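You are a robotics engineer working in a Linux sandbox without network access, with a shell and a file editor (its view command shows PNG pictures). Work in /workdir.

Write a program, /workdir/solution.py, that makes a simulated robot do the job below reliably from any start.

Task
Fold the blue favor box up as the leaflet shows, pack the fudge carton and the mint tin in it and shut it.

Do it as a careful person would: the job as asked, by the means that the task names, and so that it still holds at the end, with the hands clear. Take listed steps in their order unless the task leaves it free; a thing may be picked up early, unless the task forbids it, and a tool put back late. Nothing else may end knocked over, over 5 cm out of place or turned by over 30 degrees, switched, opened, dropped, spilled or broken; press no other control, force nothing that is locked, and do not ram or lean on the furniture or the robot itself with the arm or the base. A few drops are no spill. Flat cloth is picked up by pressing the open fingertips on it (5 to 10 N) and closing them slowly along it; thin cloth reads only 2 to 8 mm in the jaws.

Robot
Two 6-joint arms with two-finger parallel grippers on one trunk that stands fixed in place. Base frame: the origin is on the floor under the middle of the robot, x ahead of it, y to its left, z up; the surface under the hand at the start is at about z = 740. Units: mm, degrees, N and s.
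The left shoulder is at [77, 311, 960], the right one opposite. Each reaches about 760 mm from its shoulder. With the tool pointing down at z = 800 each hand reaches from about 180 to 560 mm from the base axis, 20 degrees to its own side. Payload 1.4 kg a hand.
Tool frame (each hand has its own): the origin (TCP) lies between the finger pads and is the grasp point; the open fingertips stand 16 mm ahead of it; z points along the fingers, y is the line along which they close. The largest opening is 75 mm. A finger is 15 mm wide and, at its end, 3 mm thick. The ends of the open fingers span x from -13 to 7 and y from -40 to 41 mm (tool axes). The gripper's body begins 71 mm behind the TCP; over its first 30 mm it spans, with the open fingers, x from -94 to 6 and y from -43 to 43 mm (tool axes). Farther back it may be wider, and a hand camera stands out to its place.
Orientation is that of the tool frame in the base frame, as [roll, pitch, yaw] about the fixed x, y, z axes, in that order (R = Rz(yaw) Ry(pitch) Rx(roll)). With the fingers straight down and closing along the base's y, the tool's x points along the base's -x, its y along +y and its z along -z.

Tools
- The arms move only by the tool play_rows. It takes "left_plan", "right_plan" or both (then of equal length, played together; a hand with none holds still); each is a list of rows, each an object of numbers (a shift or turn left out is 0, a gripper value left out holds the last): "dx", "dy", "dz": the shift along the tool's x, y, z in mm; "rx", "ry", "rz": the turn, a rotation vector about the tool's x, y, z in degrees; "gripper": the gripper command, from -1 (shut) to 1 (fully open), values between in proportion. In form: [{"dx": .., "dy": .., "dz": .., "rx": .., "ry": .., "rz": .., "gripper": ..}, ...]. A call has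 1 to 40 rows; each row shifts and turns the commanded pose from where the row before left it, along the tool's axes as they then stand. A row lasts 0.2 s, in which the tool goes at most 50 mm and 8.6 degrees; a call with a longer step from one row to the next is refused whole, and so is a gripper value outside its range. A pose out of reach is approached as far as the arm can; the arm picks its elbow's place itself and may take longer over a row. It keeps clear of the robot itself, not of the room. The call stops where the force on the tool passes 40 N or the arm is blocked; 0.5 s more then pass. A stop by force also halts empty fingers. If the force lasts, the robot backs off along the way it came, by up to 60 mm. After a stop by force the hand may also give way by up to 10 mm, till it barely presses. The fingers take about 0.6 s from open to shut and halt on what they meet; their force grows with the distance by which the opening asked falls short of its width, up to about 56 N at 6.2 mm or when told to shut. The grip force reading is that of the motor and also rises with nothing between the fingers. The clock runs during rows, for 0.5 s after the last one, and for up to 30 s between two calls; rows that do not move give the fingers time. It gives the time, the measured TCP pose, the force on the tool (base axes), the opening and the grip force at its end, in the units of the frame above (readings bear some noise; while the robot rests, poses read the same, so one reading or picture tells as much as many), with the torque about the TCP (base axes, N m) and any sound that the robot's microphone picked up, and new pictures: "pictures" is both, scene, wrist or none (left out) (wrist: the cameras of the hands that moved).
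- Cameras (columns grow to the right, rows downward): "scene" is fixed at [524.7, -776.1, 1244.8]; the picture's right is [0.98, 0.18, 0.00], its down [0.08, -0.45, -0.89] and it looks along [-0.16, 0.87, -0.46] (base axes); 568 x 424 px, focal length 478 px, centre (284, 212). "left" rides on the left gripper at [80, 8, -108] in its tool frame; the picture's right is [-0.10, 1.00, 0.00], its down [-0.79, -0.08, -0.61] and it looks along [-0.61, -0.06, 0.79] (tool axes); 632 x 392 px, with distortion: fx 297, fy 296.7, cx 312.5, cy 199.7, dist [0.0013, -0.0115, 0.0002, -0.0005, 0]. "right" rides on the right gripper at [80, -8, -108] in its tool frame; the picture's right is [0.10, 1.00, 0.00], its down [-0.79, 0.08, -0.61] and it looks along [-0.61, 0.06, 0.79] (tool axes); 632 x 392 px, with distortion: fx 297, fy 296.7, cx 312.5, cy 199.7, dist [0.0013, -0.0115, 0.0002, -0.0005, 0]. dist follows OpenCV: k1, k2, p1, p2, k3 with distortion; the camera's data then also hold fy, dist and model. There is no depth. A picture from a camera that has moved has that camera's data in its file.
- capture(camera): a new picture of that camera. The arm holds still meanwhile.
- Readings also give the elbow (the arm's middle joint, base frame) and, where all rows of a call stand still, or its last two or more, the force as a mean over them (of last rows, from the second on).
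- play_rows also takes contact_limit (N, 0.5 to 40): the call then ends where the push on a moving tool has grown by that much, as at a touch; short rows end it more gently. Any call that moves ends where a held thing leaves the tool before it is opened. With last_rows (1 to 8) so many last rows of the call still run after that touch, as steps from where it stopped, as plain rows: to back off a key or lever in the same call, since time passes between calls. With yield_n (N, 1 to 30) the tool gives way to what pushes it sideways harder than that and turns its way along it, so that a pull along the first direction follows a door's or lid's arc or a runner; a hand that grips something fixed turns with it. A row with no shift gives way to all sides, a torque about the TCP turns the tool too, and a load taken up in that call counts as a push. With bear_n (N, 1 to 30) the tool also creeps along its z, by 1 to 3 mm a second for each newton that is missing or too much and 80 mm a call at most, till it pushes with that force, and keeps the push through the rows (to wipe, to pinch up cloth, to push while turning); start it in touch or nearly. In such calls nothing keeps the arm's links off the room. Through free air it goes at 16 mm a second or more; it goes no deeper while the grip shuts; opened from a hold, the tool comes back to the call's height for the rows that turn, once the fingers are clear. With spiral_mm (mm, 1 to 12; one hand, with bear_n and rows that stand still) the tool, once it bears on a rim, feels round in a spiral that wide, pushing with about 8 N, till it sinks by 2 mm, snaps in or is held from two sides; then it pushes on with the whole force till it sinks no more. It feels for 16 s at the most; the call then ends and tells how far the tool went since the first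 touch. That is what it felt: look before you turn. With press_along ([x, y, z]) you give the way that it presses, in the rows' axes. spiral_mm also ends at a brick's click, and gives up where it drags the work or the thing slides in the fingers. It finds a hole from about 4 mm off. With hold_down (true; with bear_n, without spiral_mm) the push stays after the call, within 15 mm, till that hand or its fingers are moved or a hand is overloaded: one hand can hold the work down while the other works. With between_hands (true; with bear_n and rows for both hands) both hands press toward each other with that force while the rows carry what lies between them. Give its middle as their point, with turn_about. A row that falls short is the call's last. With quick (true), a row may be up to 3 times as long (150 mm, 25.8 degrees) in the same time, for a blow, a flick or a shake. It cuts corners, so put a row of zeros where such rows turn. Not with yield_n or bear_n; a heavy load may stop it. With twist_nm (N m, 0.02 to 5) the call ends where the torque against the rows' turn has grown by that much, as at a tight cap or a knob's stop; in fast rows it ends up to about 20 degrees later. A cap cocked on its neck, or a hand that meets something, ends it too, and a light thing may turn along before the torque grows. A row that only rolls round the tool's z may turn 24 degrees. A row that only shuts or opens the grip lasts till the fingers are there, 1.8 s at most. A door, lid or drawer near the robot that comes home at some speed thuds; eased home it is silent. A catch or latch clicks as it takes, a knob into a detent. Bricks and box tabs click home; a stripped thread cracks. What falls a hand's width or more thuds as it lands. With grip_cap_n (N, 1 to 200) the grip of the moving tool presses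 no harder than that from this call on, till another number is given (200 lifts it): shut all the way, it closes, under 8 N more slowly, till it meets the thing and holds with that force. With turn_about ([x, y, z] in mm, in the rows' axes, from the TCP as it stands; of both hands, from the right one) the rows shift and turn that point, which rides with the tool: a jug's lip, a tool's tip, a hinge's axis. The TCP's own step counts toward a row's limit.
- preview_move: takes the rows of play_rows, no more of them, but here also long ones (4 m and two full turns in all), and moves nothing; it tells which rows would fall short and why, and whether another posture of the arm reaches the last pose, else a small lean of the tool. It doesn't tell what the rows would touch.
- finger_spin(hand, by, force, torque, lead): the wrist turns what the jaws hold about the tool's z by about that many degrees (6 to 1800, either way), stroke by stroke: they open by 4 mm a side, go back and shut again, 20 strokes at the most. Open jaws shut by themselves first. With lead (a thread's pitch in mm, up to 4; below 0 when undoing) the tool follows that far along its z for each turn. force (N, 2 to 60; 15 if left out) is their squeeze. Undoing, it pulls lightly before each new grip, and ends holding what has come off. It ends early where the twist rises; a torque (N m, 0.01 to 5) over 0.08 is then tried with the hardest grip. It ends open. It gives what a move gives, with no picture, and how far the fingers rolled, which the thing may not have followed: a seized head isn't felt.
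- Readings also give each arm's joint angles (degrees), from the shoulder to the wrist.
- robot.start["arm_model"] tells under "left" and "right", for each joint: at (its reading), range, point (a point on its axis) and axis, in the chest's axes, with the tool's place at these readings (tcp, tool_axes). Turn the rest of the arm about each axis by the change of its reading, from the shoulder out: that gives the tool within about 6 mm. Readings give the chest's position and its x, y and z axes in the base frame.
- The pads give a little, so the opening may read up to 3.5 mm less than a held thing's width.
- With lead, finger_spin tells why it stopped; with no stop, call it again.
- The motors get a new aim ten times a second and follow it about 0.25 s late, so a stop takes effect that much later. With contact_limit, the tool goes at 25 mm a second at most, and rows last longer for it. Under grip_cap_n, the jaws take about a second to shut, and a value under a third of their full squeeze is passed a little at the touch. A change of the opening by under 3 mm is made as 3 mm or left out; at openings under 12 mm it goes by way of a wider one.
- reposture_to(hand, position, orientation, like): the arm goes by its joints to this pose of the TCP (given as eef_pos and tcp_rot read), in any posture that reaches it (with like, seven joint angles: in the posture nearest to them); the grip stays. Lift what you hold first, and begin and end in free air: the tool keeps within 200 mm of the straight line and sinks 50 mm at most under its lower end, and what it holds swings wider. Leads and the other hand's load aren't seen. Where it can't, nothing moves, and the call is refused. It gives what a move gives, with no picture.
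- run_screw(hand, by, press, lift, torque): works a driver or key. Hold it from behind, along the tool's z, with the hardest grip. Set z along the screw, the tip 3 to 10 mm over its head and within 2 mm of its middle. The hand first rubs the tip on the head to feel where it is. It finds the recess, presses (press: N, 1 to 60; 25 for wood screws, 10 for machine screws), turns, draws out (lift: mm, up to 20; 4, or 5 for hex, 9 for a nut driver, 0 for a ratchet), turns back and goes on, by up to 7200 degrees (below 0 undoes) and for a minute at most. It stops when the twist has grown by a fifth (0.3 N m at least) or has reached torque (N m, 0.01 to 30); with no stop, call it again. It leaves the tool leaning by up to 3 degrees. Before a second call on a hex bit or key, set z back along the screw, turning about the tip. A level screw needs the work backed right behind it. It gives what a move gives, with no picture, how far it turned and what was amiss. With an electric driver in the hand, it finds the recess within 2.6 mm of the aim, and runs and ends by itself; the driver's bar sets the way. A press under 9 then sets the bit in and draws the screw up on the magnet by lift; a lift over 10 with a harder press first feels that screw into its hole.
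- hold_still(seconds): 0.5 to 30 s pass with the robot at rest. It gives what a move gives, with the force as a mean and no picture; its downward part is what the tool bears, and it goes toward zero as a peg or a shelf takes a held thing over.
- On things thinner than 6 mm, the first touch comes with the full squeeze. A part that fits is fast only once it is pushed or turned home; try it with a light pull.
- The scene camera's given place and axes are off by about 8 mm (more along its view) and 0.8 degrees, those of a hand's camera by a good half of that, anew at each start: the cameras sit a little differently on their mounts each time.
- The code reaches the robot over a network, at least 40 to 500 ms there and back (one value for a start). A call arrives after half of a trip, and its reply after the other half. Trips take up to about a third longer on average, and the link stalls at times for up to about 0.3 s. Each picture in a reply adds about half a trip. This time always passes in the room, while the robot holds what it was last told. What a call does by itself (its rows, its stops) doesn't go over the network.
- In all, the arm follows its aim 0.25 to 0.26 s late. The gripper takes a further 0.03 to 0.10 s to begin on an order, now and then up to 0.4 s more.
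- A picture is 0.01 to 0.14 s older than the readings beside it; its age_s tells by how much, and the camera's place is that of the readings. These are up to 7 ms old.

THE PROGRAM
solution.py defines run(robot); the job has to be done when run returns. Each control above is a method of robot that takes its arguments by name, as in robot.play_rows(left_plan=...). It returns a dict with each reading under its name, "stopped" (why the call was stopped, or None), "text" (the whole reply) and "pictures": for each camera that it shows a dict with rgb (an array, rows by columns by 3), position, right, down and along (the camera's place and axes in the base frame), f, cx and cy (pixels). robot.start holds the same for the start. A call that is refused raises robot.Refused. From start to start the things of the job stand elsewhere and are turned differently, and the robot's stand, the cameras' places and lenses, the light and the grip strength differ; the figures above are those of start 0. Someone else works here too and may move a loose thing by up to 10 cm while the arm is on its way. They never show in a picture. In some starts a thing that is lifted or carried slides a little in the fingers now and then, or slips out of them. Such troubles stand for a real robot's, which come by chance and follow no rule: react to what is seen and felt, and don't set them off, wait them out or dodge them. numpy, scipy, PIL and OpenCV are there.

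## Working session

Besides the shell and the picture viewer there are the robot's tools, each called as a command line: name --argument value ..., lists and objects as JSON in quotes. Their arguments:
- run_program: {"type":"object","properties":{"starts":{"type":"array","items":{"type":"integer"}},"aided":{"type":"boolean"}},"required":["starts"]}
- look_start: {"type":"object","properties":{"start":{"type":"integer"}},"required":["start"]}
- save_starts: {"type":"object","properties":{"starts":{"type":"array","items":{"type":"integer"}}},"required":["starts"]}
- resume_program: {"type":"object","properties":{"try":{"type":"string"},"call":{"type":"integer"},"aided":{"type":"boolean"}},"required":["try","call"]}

Start 0 reads:
time: 0.0
left_eef_pos: [336.3, 515.1, 953.1]
left_tcp_rot: [178.0, 0.7, -179.0]
left_ft_force: [-0.6, 0.1, -0.1]
left_wrist_torque: [0.0, -0.02, 0.0]
left_width: 75.0
left_gripper_force: 0.1
left_joint angles: [-33.4, 23.9, 0.0, 81.6, 72.8, 91.3, -32.4]
left_elbow: [165.9, 370.0, 1200.9]
right_eef_pos: [296.0, -161.9, 976.1]
right_tcp_rot: [-179.5, 1.3, -179.3]
right_ft_force: [-0.3, 0.6, 0.1]
right_wrist_torque: [0.0, -0.02, -0.02]
right_width: 75.0
right_gripper_force: 0.2
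right_joint angles: [26.9, 7.9, 0.0, 96.7, 74.4, 91.1, 26.3]
right_elbow: [110.0, -274.1, 1221.0]
chest position: [-0.1, -0.0, 959.9]
chest axes: [[1.0, 0.0, 0.0], [0.0, 1.0, 0.0], [0.0, 0.0, 1.0]]
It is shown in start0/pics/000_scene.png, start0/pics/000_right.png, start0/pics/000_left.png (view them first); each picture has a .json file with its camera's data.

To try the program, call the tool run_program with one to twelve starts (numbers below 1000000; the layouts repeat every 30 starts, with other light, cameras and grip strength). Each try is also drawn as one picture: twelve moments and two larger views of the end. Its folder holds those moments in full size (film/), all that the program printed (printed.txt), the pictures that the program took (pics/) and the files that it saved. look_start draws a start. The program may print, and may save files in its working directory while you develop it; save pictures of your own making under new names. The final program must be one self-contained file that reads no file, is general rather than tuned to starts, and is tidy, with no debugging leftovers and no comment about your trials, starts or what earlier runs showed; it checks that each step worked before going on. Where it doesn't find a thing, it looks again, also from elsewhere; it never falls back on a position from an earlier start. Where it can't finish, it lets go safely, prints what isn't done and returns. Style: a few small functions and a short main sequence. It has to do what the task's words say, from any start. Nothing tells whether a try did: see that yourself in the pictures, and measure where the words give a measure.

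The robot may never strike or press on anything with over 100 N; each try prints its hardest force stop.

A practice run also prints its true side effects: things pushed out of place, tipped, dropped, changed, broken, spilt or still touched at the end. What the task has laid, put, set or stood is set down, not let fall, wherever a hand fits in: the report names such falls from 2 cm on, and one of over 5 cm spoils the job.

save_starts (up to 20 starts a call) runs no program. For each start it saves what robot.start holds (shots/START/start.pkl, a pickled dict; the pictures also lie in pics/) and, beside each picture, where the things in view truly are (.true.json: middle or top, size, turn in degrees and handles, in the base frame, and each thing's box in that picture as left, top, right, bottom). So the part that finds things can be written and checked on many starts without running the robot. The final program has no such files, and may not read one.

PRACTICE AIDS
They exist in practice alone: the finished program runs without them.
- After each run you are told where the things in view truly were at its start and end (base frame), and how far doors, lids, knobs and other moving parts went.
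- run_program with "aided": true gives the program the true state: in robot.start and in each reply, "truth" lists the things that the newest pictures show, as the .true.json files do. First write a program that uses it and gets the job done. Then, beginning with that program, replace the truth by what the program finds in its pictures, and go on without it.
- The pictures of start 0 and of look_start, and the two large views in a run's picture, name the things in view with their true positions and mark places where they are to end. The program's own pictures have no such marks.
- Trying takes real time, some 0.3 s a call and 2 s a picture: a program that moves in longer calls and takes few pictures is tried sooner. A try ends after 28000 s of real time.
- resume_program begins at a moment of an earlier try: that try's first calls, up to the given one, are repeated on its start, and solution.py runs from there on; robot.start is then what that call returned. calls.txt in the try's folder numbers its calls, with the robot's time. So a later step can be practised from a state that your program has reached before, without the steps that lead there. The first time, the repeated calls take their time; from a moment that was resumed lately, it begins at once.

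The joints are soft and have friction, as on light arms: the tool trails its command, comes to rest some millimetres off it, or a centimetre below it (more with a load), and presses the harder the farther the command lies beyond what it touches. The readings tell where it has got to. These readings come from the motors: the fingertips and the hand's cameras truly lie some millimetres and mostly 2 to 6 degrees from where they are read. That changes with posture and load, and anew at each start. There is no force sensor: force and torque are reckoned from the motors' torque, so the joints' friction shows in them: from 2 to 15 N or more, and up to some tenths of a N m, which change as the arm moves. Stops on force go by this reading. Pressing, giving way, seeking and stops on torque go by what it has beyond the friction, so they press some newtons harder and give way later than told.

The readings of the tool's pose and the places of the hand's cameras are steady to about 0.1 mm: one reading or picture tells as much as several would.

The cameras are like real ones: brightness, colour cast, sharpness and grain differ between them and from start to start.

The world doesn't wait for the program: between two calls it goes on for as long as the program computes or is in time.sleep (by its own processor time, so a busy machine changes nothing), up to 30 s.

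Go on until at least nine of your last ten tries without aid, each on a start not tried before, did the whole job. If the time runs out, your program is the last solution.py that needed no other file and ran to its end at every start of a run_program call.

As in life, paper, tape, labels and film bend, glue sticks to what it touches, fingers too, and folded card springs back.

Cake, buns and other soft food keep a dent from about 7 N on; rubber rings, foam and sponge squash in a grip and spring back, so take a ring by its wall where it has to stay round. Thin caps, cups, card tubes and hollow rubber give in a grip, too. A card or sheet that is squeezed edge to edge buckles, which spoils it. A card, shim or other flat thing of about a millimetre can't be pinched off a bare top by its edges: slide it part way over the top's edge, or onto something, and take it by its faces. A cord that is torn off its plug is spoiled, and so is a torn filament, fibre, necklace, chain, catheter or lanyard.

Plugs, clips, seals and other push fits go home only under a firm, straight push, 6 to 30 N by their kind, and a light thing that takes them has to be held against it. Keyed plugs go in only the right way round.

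```bash
cd /workdir; ls -laR . | head -50; cat start0/pics/*.json; nproc; free -g; python3 -c "import cv2, numpy, scipy; print(cv2.__version__, numpy.__version__, scipy.__version__)"
```

```text
.:
total 16
drwxr-xr-x  4 agent agent 4096 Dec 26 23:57 .
drwxr-xr-x 22 root  root  4096 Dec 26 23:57 ..
drwxr-xr-x  2 agent agent 4096 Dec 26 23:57 pics
drwxr-xr-x  3 agent agent 4096 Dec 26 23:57 start0

./pics:
total 8
drwxr-xr-x 2 agent agent 4096 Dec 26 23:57 .
drwxr-xr-x 4 agent agent 4096 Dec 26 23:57 ..

./start0:
total 12
drwxr-xr-x 3 agent agent 4096 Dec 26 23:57 .
drwxr-xr-x 4 agent agent 4096 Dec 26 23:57 ..
drwxr-xr-x 2 agent agent 4096 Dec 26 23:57 pics

./start0/pics:
total 1036
drwxr-xr-x 2 agent agent   4096 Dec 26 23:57 .
drwxr-xr-x 3 agent agent   4096 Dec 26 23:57 ..
-rw-r--r-- 1 agent agent    276 Jan  1  1970 000_left.json
-rw-r--r-- 1 agent agent 259227 Jan  1  1970 000_left.png
-rw-r--r-- 1 agent agent    276 Jan  1  1970 000_right.json
-rw-r--r-- 1 agent agent 335315 Jan  1  1970 000_right.png
-rw-r--r-- 1 agent agent    196 Jan  1  1970 000_scene.json
-rw-r--r-- 1 agent agent 438674 Jan  1  1970 000_scene.png
{"position": [255.6, 517.3, 1060.7], "right": [0.0787, 0.9963, 0.0365], "down": [0.7805, -0.0843, 0.6194], "along": [0.6202, -0.0203, -0.7842], "f": 297.0, "cx": 312.5, "cy": 199.7, "fy": 296.7, "dist": [0.0013, -0.0115, 0.0002, -0.0005, 0], "model": "radial", "age_s": 0.032}{"position": [213.7, -169.5, 1082.1], "right": [-0.1095, 0.9939, -0.0115], "down": [0.7714, 0.0924, 0.6297], "along": [0.627, 0.0601, -0.7767], "f": 297.0, "cx": 312.5, "cy": 199.7, "fy": 296.7, "dist": [0.0013, -0.0115, 0.0002, -0.0005, 0], "model": "radial", "age_s": 0.027}{"position": [524.7, -776.1, 1244.8], "right": [0.9837, 0.1798, 0.0], "down": [0.0829, -0.4537, -0.8873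], "along": [-0.1595, 0.8728, -0.4612], "f": 478.3, "cx": 284.0, "cy": 212.0, "age_s": 0.026}2
               total        used        free      shared  buff/cache   available
Mem:               3           0           3           0           0           3
Swap:              0           0           0
4.12.0 2.3.5 1.16.1
```

View /workdir/start0/pics/000_scene.png

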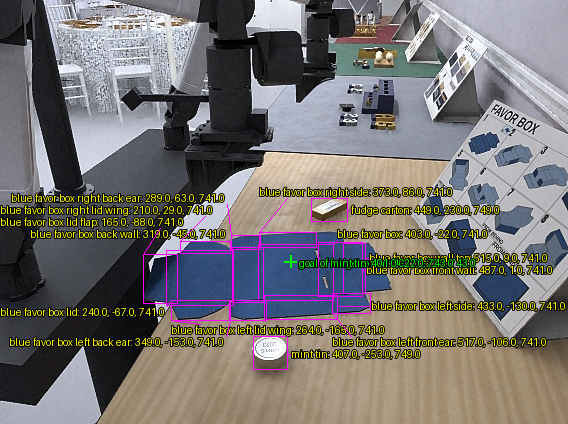

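View /workdir/start0/pics/000_right.png

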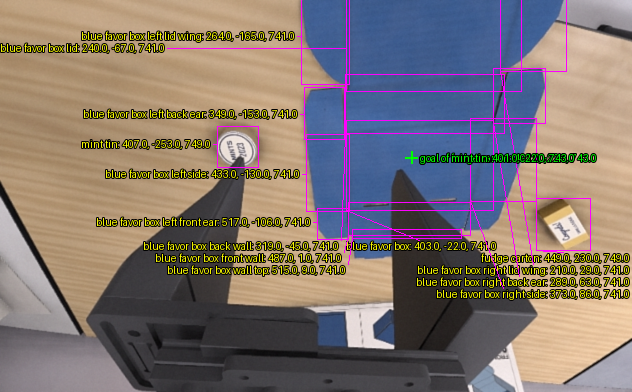

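View /workdir/start0/pics/000_left.png

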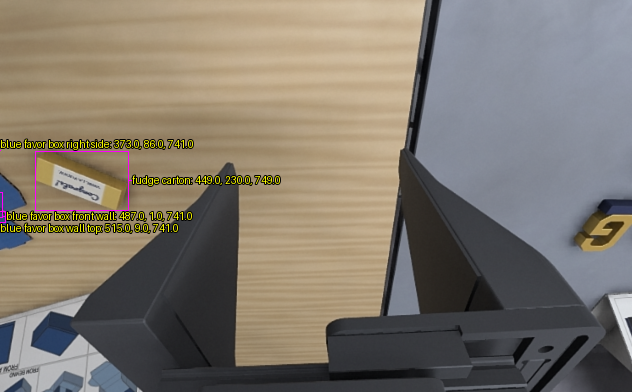

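save_starts --starts '[0,1,2,3,4,5,6,7,8,9,10,11,12,13,14,15,16,17,18,19]'

```text
shots/0: start.pkl, pics/000_scene.true.json, pics/000_right.true.json, pics/000_left.true.json
shots/1: start.pkl, pics/000_scene.true.json, pics/000_right.true.json, pics/000_left.true.json
shots/2: start.pkl, pics/000_scene.true.json, pics/000_right.true.json, pics/000_left.true.json
shots/3: start.pkl, pics/000_scene.true.json, pics/000_right.true.json, pics/000_left.true.json
shots/4: start.pkl, pics/000_scene.true.json, pics/000_right.true.json, pics/000_left.true.json
shots/5: start.pkl, pics/000_scene.true.json, pics/000_right.true.json, pics/000_left.true.json
shots/6: start.pkl, pics/000_scene.true.json, pics/000_right.true.json, pics/000_left.true.json
shots/7: start.pkl, pics/000_scene.true.json, pics/000_right.true.json, pics/000_left.true.json
shots/8: start.pkl, pics/000_scene.true.json, pics/000_right.true.json, pics/000_left.true.json
shots/9: start.pkl, pics/000_scene.true.json, pics/000_right.true.json, pics/000_left.true.json
shots/10: start.pkl, pics/000_scene.true.json, pics/000_right.true.json, pics/000_left.true.json
shots/11: start.pkl, pics/000_scene.true.json, pics/000_right.true.json, pics/000_left.true.json
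shots/12: start.pkl, pics/000_scene.true.json, pics/000_right.true.json, pics/000_left.true.json
shots/13: start.pkl, pics/000_scene.true.json, pics/000_right.true.json, pics/000_left.true.json
shots/14: start.pkl, pics/000_scene.true.json, pics/000_right.true.json, pics/000_left.true.json
shots/15: start.pkl, pics/000_scene.true.json, pics/000_right.true.json, pics/000_left.true.json
shots/16: start.pkl, pics/000_scene.true.json, pics/000_right.true.json, pics/000_left.true.json
shots/17: start.pkl, pics/000_scene.true.json, pics/000_right.true.json, pics/000_left.true.json
shots/18: start.pkl, pics/000_scene.true.json, pics/000_right.true.json, pics/000_left.true.json
shots/19: start.pkl, pics/000_scene.true.json, pics/000_right.true.json, pics/000_left.true.json
```

save_starts --starts '[20,21,22,23,24,25,26,27,28,29]'

```text
shots/20: start.pkl, pics/000_scene.true.json, pics/000_right.true.json, pics/000_left.true.json
shots/21: start.pkl, pics/000_scene.true.json, pics/000_right.true.json, pics/000_left.true.json
shots/22: start.pkl, pics/000_scene.true.json, pics/000_right.true.json, pics/000_left.true.json
shots/23: start.pkl, pics/000_scene.true.json, pics/000_right.true.json, pics/000_left.true.json
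shots/24: start.pkl, pics/000_scene.true.json, pics/000_right.true.json, pics/000_left.true.json
shots/25: start.pkl, pics/000_scene.true.json, pics/000_right.true.json, pics/000_left.true.json
shots/26: start.pkl, pics/000_scene.true.json, pics/000_right.true.json, pics/000_left.true.json
shots/27: start.pkl, pics/000_scene.true.json, pics/000_right.true.json, pics/000_left.true.json
shots/28: start.pkl, pics/000_scene.true.json, pics/000_right.true.json, pics/000_left.true.json
shots/29: start.pkl, pics/000_scene.true.json, pics/000_right.true.json, pics/000_left.true.json
```

```bash
cd /workdir; ls -R shots/0; cat shots/0/pics/000_scene.true.json; python3 -c "
import pickle
d=pickle.load(open('shots/0/start.pkl','rb'))
for k,v in d.items():
    if k!='pictures': print(k,':',v)
print({k:{a:(b if a!='rgb' else b.shape) for a,b in v.items()} for k,v in d['pictures'].items()})
"
```

```text
shots/0:
pics
start.pkl

shots/0/pics:
000_left.json
000_left.png
000_left.true.json
000_right.json
000_right.png
000_right.true.json
000_scene.json
000_scene.png
000_scene.true.json
{"time_s": 0.0, "things": [{"name": "blue favor box", "centre": [403.0, -22.0, 741.0], "size": [173.0, 123.0, 3.0], "yaw": 106.0, "tilt": 0, "foot_top_z": [740.0, 743.0], "box": [258, 244, 333, 300]}, {"name": "fudge carton", "centre": [449.0, 230.0, 749.0], "size": [90.0, 36.0, 18.0], "yaw": -125.0, "tilt": 0, "foot_top_z": [740.0, 758.0], "box": [311, 198, 347, 221]}, {"name": "blue favor box inside", "top": [401.0, -22.0, 743.0], "size": [146.0, 86.0], "yaw": 106.0}, {"name": "mint tin", "centre": [407.0, -253.0, 749.0], "size": [50.0, 50.0, 18.0], "yaw": -165.0, "tilt": 0, "foot_top_z": [740.0, 758.0], "box": [253, 336, 287, 369]}, {"name": "blue favor box left lid wing", "centre": [264.0, -165.0, 741.0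], "handles": [[257.0, -184.0, 741.0]], "moves": "turns", "axis": [-0.96, -0.27, 0.0], "pivot": [262.0, -146.0, 741.0], "now": 0.0, "shut_open": [90.0, 0.0], "box": [171, 300, 229, 320]}, {"name": "blue favor box left back ear", "centre": [349.0, -153.0, 741.0], "handles": [[325.0, -149.0, 741.0]], "moves": "turns", "axis": [-0.27, 0.96, 0.0], "pivot": [377.0, -146.0, 741.0], "now": 0.0, "shut_open": [90.0, 0.0], "box": [230, 300, 266, 320]}, {"name": "blue favor box lid", "centre": [240.0, -67.0, 741.0], "moves": "turns", "axis": [-0.27, 0.96, 0.0], "pivot": [294.0, -52.0, 741.0], "now": -0.0, "shut_open": [90.0, 0.0], "box": [166, 250, 233, 305]}, {"name": "blue favor box back wall", "centre": [319.0, -45.0, 741.0], "moves": "turns", "axis": [-0.27, 0.96, 0.0], "pivot": [344.0, -38.0, 741.0], "now": -0.0, "shut_open": [90.0, 0.0], "box": [232, 247, 263, 302]}, {"name": "blue favor box left side", "centre": [433.0, -130.0, 741.0], "moves": "turns", "axis": [-0.96, -0.27, 0.0], "pivot": [426.0, -105.0, 741.0], "now": -0.0, "shut_open": [90.0, 0.0], "box": [264, 295, 337, 319]}, {"name": "blue favor box lid flap", "centre": [165.0, -88.0, 741.0], "handles": [[152.0, -92.0, 741.0]], "moves": "turns", "axis": [-0.27, 0.96, 0.0], "pivot": [186.0, -82.0, 741.0], "now": -0.0, "shut_open": [90.0, 0.0], "box": [143, 254, 177, 303]}, {"name": "blue favor box right lid wing", "centre": [210.0, 29.0, 741.0], "handles": [[194.0, 41.0, 741.0]], "moves": "turns", "axis": [0.96, 0.27, 0.0], "pivot": [218.0, 12.0, 741.0], "now": 0.0, "shut_open": [90.0, 0.0], "box": [180, 241, 230, 253]}, {"name": "blue favor box left front ear", "centre": [517.0, -106.0, 741.0], "handles": [[536.0, -90.0, 741.0]], "moves": "turns", "axis": [0.27, -0.96, 0.0], "pivot": [489.0, -115.0, 741.0], "now": -0.0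, "shut_open": [90.0, 0.0], "box": [332, 293, 370, 313]}, {"name": "blue favor box right back ear", "centre": [289.0, 63.0, 741.0], "handles": [[269.0, 53.0, 741.0]], "moves": "turns", "axis": [-0.27, 0.96, 0.0], "pivot": [317.0, 71.0, 741.0], "now": 0.0, "shut_open": [90.0, 0.0], "box": [231, 235, 260, 249]}, {"name": "blue favor box front wall", "centre": [487.0, 1.0, 741.0], "moves": "turns", "axis": [0.27, -0.96, 0.0], "pivot": [462.0, -5.0, 741.0], "now": -0.0, "shut_open": [90.0, 0.0], "box": [318, 242, 362, 296]}, {"name": "blue favor box right side", "centre": [373.0, 86.0, 741.0], "moves": "turns", "axis": [0.96, 0.27, 0.0], "pivot": [380.0, 61.0, 741.0], "now": -0.0, "shut_open": [90.0, 0.0], "box": [259, 232, 316, 247]}, {"name": "blue favor box wall top", "centre": [515.0, 9.0, 741.0], "moves": "turns", "axis": [0.27, -0.96, 0.0], "pivot": [511.0, 8.0, 741.0], "now": -0.0, "shut_open": [90.0, 0.0], "box": [343, 243, 365, 293]}]}stopped : None
text : time: 0.0
left_eef_pos: [336.3, 515.1, 953.1]
left_tcp_rot: [178.0, 0.7, -179.0]
left_ft_force: [-0.6, 0.1, -0.1]
left_wrist_torque: [0.0, -0.02, 0.0]
left_width: 75.0
left_gripper_force: 0.1
left_joint angles: [-33.4, 23.9, 0.0, 81.6, 72.8, 91.3, -32.4]
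left_elbow: [165.9, 370.0, 1200.9]
right_eef_pos: [296.0, -161.9, 976.1]
right_tcp_rot: [-179.5, 1.3, -179.3]
right_ft_force: [-0.3, 0.6, 0.1]
right_wrist_torque: [0.0, -0.02, -0.02]
right_width: 75.0
right_gripper_force: 0.2
right_joint angles: [26.9, 7.9, 0.0, 96.7, 74.4, 91.1, 26.3]
right_elbow: [110.0, -274.1, 1221.0]
chest position: [-0.1, -0.0, 959.9]
chest axes: [[1.0, 0.0, 0.0], [0.0, 1.0, 0.0], [0.0, 0.0, 1.0]]
time : 0.0
left_eef_pos : [336.3, 515.1, 953.1]
left_tcp_rot : [178.0, 0.7, -179.0]
left_ft_force : [-0.6, 0.1, -0.1]
left_wrist_torque : [0.0, -0.02, 0.0]
left_width : 75.0
left_gripper_force : 0.1
left_joint angles : [-33.4, 23.9, 0.0, 81.6, 72.8, 91.3, -32.4]
left_elbow : [165.9, 370.0, 1200.9]
right_eef_pos : [296.0, -161.9, 976.1]
right_tcp_rot : [-179.5, 1.3, -179.3]
right_ft_force : [-0.3, 0.6, 0.1]
right_wrist_torque : [0.0, -0.02, -0.02]
right_width : 75.0
right_gripper_force : 0.2
right_joint angles : [26.9, 7.9, 0.0, 96.7, 74.4, 91.1, 26.3]
right_elbow : [110.0, -274.1, 1221.0]
chest position : [-0.1, -0.0, 959.9]
chest axes : [[1.0, 0.0, 0.0], [0.0, 1.0, 0.0], [0.0, 0.0, 1.0]]
arm_model : {'left': {'at': [-33.43, 23.87, 0.0, 81.65, 72.77, 91.31, -32.43], 'range': [[-148.0, 173.0], [-88.0, 118.0], [0.0, 0.0], [2.0, 175.0], [-88.0, 88.0], [2.0, 178.0], [-118.0, 118.0]], 'point': [[60.0, 300.0, -40.9], [76.7, 311.0, 0.0], [76.7, 311.0, 0.0], [165.9, 369.9, 241.4], [376.3, 508.8, 233.7], [411.1, 531.7, 160.9], [378.6, 511.2, 124.4]], 'axis': [[0.0, 0.0, -1.0], [-0.5509, 0.8346, 0.0], [0.0, 0.0, 0.0], [-0.5509, 0.8346, 0.0], [-0.5509, 0.8346, 0.0], [0.8342, 0.5507, 0.0298], [-0.0123, -0.0355, 0.9993]], 'slides': [False, False, False, False, False, False, False], 'tcp': [336.2, 515.1, -7.0], 'tool_axes': [[-0.9998, -0.0175, -0.0129], [-0.0179, 0.9992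, 0.0353], [0.0123, 0.0355, -0.9993]]}, 'right': {'at': [26.94, 7.92, 0.0, 96.75, 74.38, 91.07, 26.27], 'range': [[-148.0, 173.0], [-88.0, 118.0], [0.0, 0.0], [2.0, 175.0], [-88.0, 88.0], [2.0, 178.0], [-118.0, 118.0]], 'point': [[60.0, -300.0, -40.9], [77.8, -290.9, 0.0], [77.8, -290.9, 0.0], [110.3, -274.4, 261.5], [335.1, -160.2, 257.5], [371.4, -141.8, 184.1], [337.0, -160.0, 148.2]], 'axis': [[0.0, 0.0, 1.0], [-0.453, 0.8915, 0.0], [0.0, 0.0, 0.0], [-0.453, 0.8915, 0.0], [-0.453, 0.8915, 0.0], [-0.8914, -0.453, -0.0166], [0.0232, -0.0091, -0.9997]], 'slides': [False, False, False, False, False, False, False], 'tcp': [296.1, -161.7, 16.2], 'tool_axes': [[-0.9997, -0.0116, -0.0231], [-0.0113, 0.9999, -0.0094], [0.0232, -0.0091, -0.9997]]}}
{'scene': {'position': array([ 524.7, -776.1, 1244.8]), 'right': array([0.9837, 0.1798, 0.    ]), 'down': array([ 0.0829, -0.4537, -0.8873]), 'along': array([-0.1595,  0.8728, -0.4612]), 'f': 478.3, 'cx': 284.0, 'cy': 212.0, 'age_s': 0.026, 'rgb': (424, 568, 3)}, 'right': {'position': array([ 213.7, -169.5, 1082.1]), 'right': array([-0.1095,  0.9939, -0.0115]), 'down': array([0.7714, 0.0924, 0.6297]), 'along': array([ 0.627 ,  0.0601, -0.7767]), 'f': 297.0, 'cx': 312.5, 'cy': 199.7, 'fy': 296.7, 'dist': array([ 0.0013, -0.0115,  0.0002, -0.0005,  0.    ]), 'model': 'radial', 'age_s': 0.027, 'rgb': (392, 632, 3)}, 'left': {'position': array([ 255.6,  517.3, 1060.7]), 'right': array([0.0787, 0.9963, 0.0365]), 'down': array([ 0.7805, -0.0843,  0.6194]), 'along': array([ 0.6202, -0.0203, -0.7842]), 'f': 297.0, 'cx': 312.5, 'cy': 199.7, 'fy': 296.7, 'dist': array([ 0.0013, -0.0115,  0.0002, -0.0005,  0.    ]), 'model': 'radial', 'age_s': 0.032, 'rgb': (392, 632, 3)}}
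```

```bash
cd /workdir; mkdir -p v; python3 -c "
import cv2,numpy as np
im=cv2.imread('shots/0/pics/000_scene.png')
cv2.imwrite('v/a.png',cv2.resize(im,None,fx=2.5,fy=2.5,interpolation=cv2.INTER_CUBIC))
for k in range(3):
  ims=[cv2.imread(f'shots/{i}/pics/000_scene.png') for i in range(k*12,min(30,k*12+12))]
  ims=[cv2.resize(i,(568,424)) for i in ims]
  while len(ims)<12: ims.append(ims[0]*0)
  cv2.imwrite(f'v/m{k}.png',np.vstack([np.hstack(ims[r*3:r*3+3]) for r in range(4)]))
"
python3 -c "
import json,pickle,glob
for s in range(30):
    T={}
    for f in glob.glob(f'/workdir/shots/{s}/pics/*.true.json'):
        for t in json.load(open(f))['things']: T[t['name']]=t
    d=pickle.load(open(f'/workdir/shots/{s}/start.pkl','rb'))
    o=[f'{s}']
    for n,t in T.items():
        if 'size' in t and 'inside' not in n: o.append(f\"{n}:{t['centre']} {t['size']} {t['yaw']}\")
    print(' | '.join(o)); print('     ',d['left_eef_pos'],d['right_eef_pos'],d['pictures']['scene']['position'],d['pictures']['scene']['f'],d['chest position'],len(T))
"
```

```text
0 | blue favor box:[403.0, -22.0, 741.0] [173.0, 123.0, 3.0] 106.0 | fudge carton:[449.0, 230.0, 749.0] [90.0, 36.0, 18.0] -125.0 | mint tin:[407.0, -253.0, 749.0] [50.0, 50.0, 18.0] -165.0
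      [336.3, 515.1, 953.1] [296.0, -161.9, 976.1] [ 524.7 -776.1 1244.8] 478.3 [-0.1, -0.0, 959.9] 16
1 | blue favor box:[307.0, 9.0, 741.0] [173.0, 123.0, 3.0] 163.0 | fudge carton:[498.0, 347.0, 749.0] [90.0, 36.0, 18.0] 131.0 | mint tin:[530.0, -217.0, 749.0] [50.0, 50.0, 18.0] -54.0 | red plug:[390.0, -795.0, 747.0] [15.0, 15.0, 74.0] -90.0
      [246.0, 478.2, 1008.0] [346.1, -499.3, 953.3] [ -30.9  794.3 1202.6] 568.1 [-0.0, 0.0, 960.0] 12
2 | blue favor box:[390.0, -116.0, 741.0] [173.0, 123.0, 3.0] -52.0 | fudge carton:[298.0, 129.0, 749.0] [90.0, 36.0, 18.0] 153.0 | mint tin:[475.0, -373.0, 749.0] [50.0, 50.0, 18.0] -26.0
      [298.5, 398.6, 947.7] [308.0, -255.4, 1009.3] [ 445.  1202.1 1185.4] 582.5 [0.1, -0.1, 960.1] 16
3 | blue favor box:[499.0, 109.0, 741.0] [173.0, 123.0, 3.0] -162.0 | fudge carton:[491.0, 451.0, 749.0] [90.0, 36.0, 18.0] 168.0 | mint tin:[437.0, -222.0, 749.0] [50.0, 50.0, 18.0] 112.0
      [332.1, 218.4, 951.0] [270.3, -54.9, 987.8] [  24.7  847.6 1159.9] 582.5 [0.1, 0.2, 960.1] 16
4 | blue favor box:[451.0, -55.0, 741.0] [173.0, 123.0, 3.0] 96.0 | fudge carton:[336.0, 266.0, 749.0] [90.0, 36.0, 18.0] -107.0 | mint tin:[498.0, -258.0, 749.0] [50.0, 50.0, 18.0] 154.0
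      [324.9, 89.8, 952.3] [251.7, -481.5, 969.7] [ 245.9  779.2 1211.6] 581.0 [-0.0, -0.1, 959.9] 16
5 | blue favor box:[384.0, 19.0, 741.0] [173.0, 123.0, 3.0] 122.0 | fudge carton:[478.0, 235.0, 749.0] [90.0, 36.0, 18.0] -137.0 | mint tin:[273.0, -281.0, 749.0] [50.0, 50.0, 18.0] 9.0
      [357.5, 175.8, 951.9] [296.6, -153.2, 989.3] [ 141.  -809.7 1262.7] 478.8 [-0.0, -0.2, 960.0] 16
6 | blue favor box:[452.0, -58.0, 741.0] [173.0, 123.0, 3.0] -90.0 | fudge carton:[496.0, 172.0, 749.0] [90.0, 36.0, 18.0] -12.0 | mint tin:[470.0, -261.0, 749.0] [50.0, 50.0, 18.0] 165.0
      [350.3, 494.6, 951.6] [245.2, -484.1, 966.4] [  99.7 1250.6 1240. ] 582.5 [0.0, 0.1, 960.1] 6
7 | blue favor box:[454.0, -202.0, 741.0] [173.0, 123.0, 3.0] 29.0 | fudge carton:[454.0, 192.0, 749.0] [90.0, 36.0, 18.0] -73.0 | mint tin:[511.0, -424.0, 749.0] [50.0, 50.0, 18.0] 154.0
      [301.7, 385.8, 948.5] [192.0, -521.1, 1015.3] [ 286.8 -953.1 1269.8] 582.5 [0.1, -0.1, 960.1] 8
8 | blue favor box:[465.0, 34.0, 741.0] [173.0, 123.0, 3.0] -146.0 | fudge carton:[426.0, 290.0, 749.0] [90.0, 36.0, 18.0] 166.0 | mint tin:[396.0, -403.0, 749.0] [50.0, 50.0, 18.0] -176.0
      [316.6, 113.0, 981.0] [351.6, -187.7, 951.1] [ 285.3  808.  1061.5] 571.4 [-0.2, 0.0, 959.9] 16
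9 | blue favor box:[537.0, 53.0, 741.0] [173.0, 123.0, 3.0] 43.0 | fudge carton:[595.0, 251.0, 749.0] [90.0, 36.0, 18.0] -165.0 | mint tin:[402.0, -112.0, 749.0] [50.0, 50.0, 18.0] 85.0
      [297.1, 556.6, 951.3] [276.4, -435.7, 972.3] [-163.4  738.1 1224.9] 555.9 [-0.0, -0.0, 960.1] 6
10 | blue favor box:[405.0, -110.0, 741.0] [173.0, 123.0, 3.0] -80.0 | fudge carton:[485.0, 168.0, 749.0] [90.0, 36.0, 18.0] -30.0 | mint tin:[293.0, -345.0, 749.0] [50.0, 50.0, 18.0] -20.0
      [271.1, 40.1, 952.6] [327.4, -224.9, 949.5] [   2.9 -814.2 1215.4] 582.5 [0.0, -0.2, 959.9] 16
11 | blue favor box:[434.0, -120.0, 741.0] [173.0, 123.0, 3.0] -55.0 | fudge carton:[482.0, 146.0, 749.0] [90.0, 36.0, 18.0] -35.0 | mint tin:[303.0, -339.0, 749.0] [50.0, 50.0, 18.0] 91.0
      [293.9, 405.8, 947.1] [362.4, -310.2, 949.9] [   3.3 -758.2 1195. ] 559.0 [-0.2, 0.1, 960.1] 16
12 | blue favor box:[319.0, -27.0, 741.0] [173.0, 123.0, 3.0] -84.0 | fudge carton:[300.0, 165.0, 749.0] [90.0, 36.0, 18.0] -170.0 | mint tin:[465.0, -220.0, 749.0] [50.0, 50.0, 18.0] -120.0
      [315.9, 102.4, 952.5] [347.4, -186.0, 950.8] [ 153.8  758.6 1115.7] 582.5 [0.1, -0.0, 960.1] 16
13 | blue favor box:[360.0, 47.0, 741.0] [173.0, 123.0, 3.0] -88.0 | fudge carton:[484.0, 260.0, 749.0] [90.0, 36.0, 18.0] 25.0 | mint tin:[432.0, -319.0, 749.0] [50.0, 50.0, 18.0] 113.0
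      [258.8, 472.9, 1013.9] [254.9, -96.6, 1016.0] [ 314.7 -807.3 1167.5] 499.7 [0.0, -0.0, 960.1] 16
14 | blue favor box:[352.0, -76.0, 741.0] [173.0, 123.0, 3.0] -73.0 | fudge carton:[467.0, 298.0, 749.0] [90.0, 36.0, 18.0] 135.0 | mint tin:[435.0, -275.0, 749.0] [50.0, 50.0, 18.0] 44.0
      [326.4, 82.4, 952.5] [360.0, -234.8, 950.3] [ 371.2 1193.2 1206.2] 582.5 [0.2, 0.0, 959.9] 16
15 | blue favor box:[364.0, 48.0, 741.0] [173.0, 123.0, 3.0] -87.0 | fudge carton:[456.0, 378.0, 749.0] [90.0, 36.0, 18.0] 118.0 | mint tin:[474.0, -160.0, 749.0] [50.0, 50.0, 18.0] 130.0 | three-shaped numeral:[399.0, 944.0, 748.0] [36.0, 16.0, 65.0] -83.0
      [279.3, 571.3, 951.1] [361.4, -470.6, 951.1] [  91.3 -813.2 1255.1] 582.5 [0.0, 0.2, 959.9] 5
16 | blue favor box:[315.0, -37.0, 741.0] [173.0, 123.0, 3.0] -87.0 | fudge carton:[431.0, 257.0, 749.0] [90.0, 36.0, 18.0] -7.0 | mint tin:[370.0, -269.0, 749.0] [50.0, 50.0, 18.0] -18.0
      [315.6, 104.0, 951.7] [297.7, -151.5, 1010.2] [ 240.8 -795.4 1152.2] 546.8 [-0.0, 0.1, 960.1] 16
17 | blue favor box:[360.0, 101.0, 741.0] [173.0, 123.0, 3.0] -176.0 | fudge carton:[532.0, 336.0, 749.0] [90.0, 36.0, 18.0] 10.0 | mint tin:[281.0, -230.0, 749.0] [50.0, 50.0, 18.0] 20.0
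      [277.4, 570.9, 951.8] [269.5, -25.1, 951.7] [ 259.3 -760.6 1214.5] 514.7 [-0.1, -0.1, 960.0] 16
18 | blue favor box:[447.0, -149.0, 741.0] [173.0, 123.0, 3.0] -41.0 | fudge carton:[430.0, 136.0, 749.0] [90.0, 36.0, 18.0] -81.0 | mint tin:[350.0, -424.0, 749.0] [50.0, 50.0, 18.0] 179.0
      [272.3, 0.6, 954.5] [303.7, -260.1, 1015.1] [  60.1 -927.6 1095.7] 582.5 [-0.1, -0.0, 960.0] 16
19 | blue favor box:[423.0, 166.0, 741.0] [173.0, 123.0, 3.0] -88.0 | fudge carton:[405.0, 365.0, 749.0] [90.0, 36.0, 18.0] -106.0 | mint tin:[509.0, -180.0, 749.0] [50.0, 50.0, 18.0] -142.0
      [374.8, 309.1, 951.0] [296.8, -394.6, 948.2] [  66.7  810.4 1190. ] 549.6 [-0.2, -0.0, 959.9] 16
20 | blue favor box:[388.0, -5.0, 741.0] [173.0, 123.0, 3.0] -120.0 | fudge carton:[573.0, 102.0, 749.0] [90.0, 36.0, 18.0] 73.0 | mint tin:[283.0, -232.0, 749.0] [50.0, 50.0, 18.0] 17.0
      [273.4, 442.2, 1000.2] [369.8, -238.8, 950.1] [  255.4 -1125.7  1392.6] 582.5 [-0.0, -0.1, 960.2] 16
21 | blue favor box:[372.0, -105.0, 741.0] [173.0, 123.0, 3.0] 16.0 | fudge carton:[462.0, 191.0, 749.0] [90.0, 36.0, 18.0] 29.0 | mint tin:[380.0, -440.0, 749.0] [50.0, 50.0, 18.0] -63.0
      [378.1, 442.7, 952.9] [330.1, -263.2, 975.2] [  74.8 -901.9 1190.6] 571.2 [0.1, -0.0, 960.0] 16
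22 | blue favor box:[394.0, -85.0, 741.0] [173.0, 123.0, 3.0] 134.0 | fudge carton:[442.0, 228.0, 749.0] [90.0, 36.0, 18.0] 127.0 | mint tin:[460.0, -410.0, 749.0] [50.0, 50.0, 18.0] 97.0
      [271.7, 42.9, 952.5] [292.7, -168.5, 1018.0] [ 124.1 -869.7 1138.5] 577.9 [-0.1, 0.0, 960.1] 16
23 | blue favor box:[421.0, -100.0, 741.0] [173.0, 123.0, 3.0] -95.0 | fudge carton:[422.0, 177.0, 749.0] [90.0, 36.0, 18.0] -165.0 | mint tin:[344.0, -394.0, 749.0] [50.0, 50.0, 18.0] -97.0
      [273.0, 31.5, 952.2] [282.1, -184.2, 1007.8] [ 158.7  716.1 1099.7] 582.5 [-0.0, 0.1, 960.1] 16
24 | blue favor box:[419.0, -89.0, 741.0] [173.0, 123.0, 3.0] -107.0 | fudge carton:[453.0, 126.0, 749.0] [90.0, 36.0, 18.0] 150.0 | mint tin:[429.0, -415.0, 749.0] [50.0, 50.0, 18.0] 37.0
      [294.3, 407.5, 947.1] [215.9, -513.6, 984.1] [ 332.3 -989.6 1057.9] 582.5 [-0.1, -0.0, 960.0] 7
25 | blue favor box:[318.0, -47.0, 741.0] [173.0, 123.0, 3.0] -67.0 | fudge carton:[383.0, 246.0, 749.0] [90.0, 36.0, 18.0] -106.0 | mint tin:[549.0, -161.0, 749.0] [50.0, 50.0, 18.0] 174.0
      [264.8, 77.1, 985.6] [320.7, -533.1, 953.5] [ 147.3  711.5 1232.1] 541.1 [-0.0, -0.1, 960.2] 16
26 | blue favor box:[516.0, -263.0, 741.0] [173.0, 123.0, 3.0] 38.0 | fudge carton:[521.0, 154.0, 749.0] [90.0, 36.0, 18.0] -57.0 | mint tin:[454.0, -521.0, 749.0] [50.0, 50.0, 18.0] 0.0
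      [309.8, 365.4, 948.3] [338.2, -385.5, 950.9] [-145.9 -734.8 1207.8] 524.5 [0.0, -0.0, 960.0] 16
27 | blue favor box:[508.0, -181.0, 741.0] [173.0, 123.0, 3.0] -14.0 | fudge carton:[382.0, 238.0, 749.0] [90.0, 36.0, 18.0] 67.0 | mint tin:[406.0, -452.0, 749.0] [50.0, 50.0, 18.0] 121.0
      [274.8, 8.7, 953.0] [317.1, -235.1, 949.7] [ 214.4 -942.9 1196.1] 553.0 [-0.1, -0.1, 959.8] 16
28 | blue favor box:[442.0, 2.0, 741.0] [173.0, 123.0, 3.0] 127.0 | fudge carton:[284.0, 235.0, 749.0] [90.0, 36.0, 18.0] 10.0 | mint tin:[287.0, -307.0, 749.0] [50.0, 50.0, 18.0] 6.0
      [317.2, 103.4, 951.0] [368.4, -217.8, 951.8] [ 195.6  793.9 1161.7] 486.0 [-0.1, -0.1, 960.1] 16
29 | blue favor box:[418.0, 151.0, 741.0] [173.0, 123.0, 3.0] -99.0 | fudge carton:[553.0, 345.0, 749.0] [90.0, 36.0, 18.0] 145.0 | mint tin:[524.0, -52.0, 749.0] [50.0, 50.0, 18.0] -172.0
      [201.4, 514.2, 1018.0] [298.8, -394.7, 972.3] [  19.4 1289.4 1157. ] 582.5 [0.0, 0.1, 960.0] 7
```

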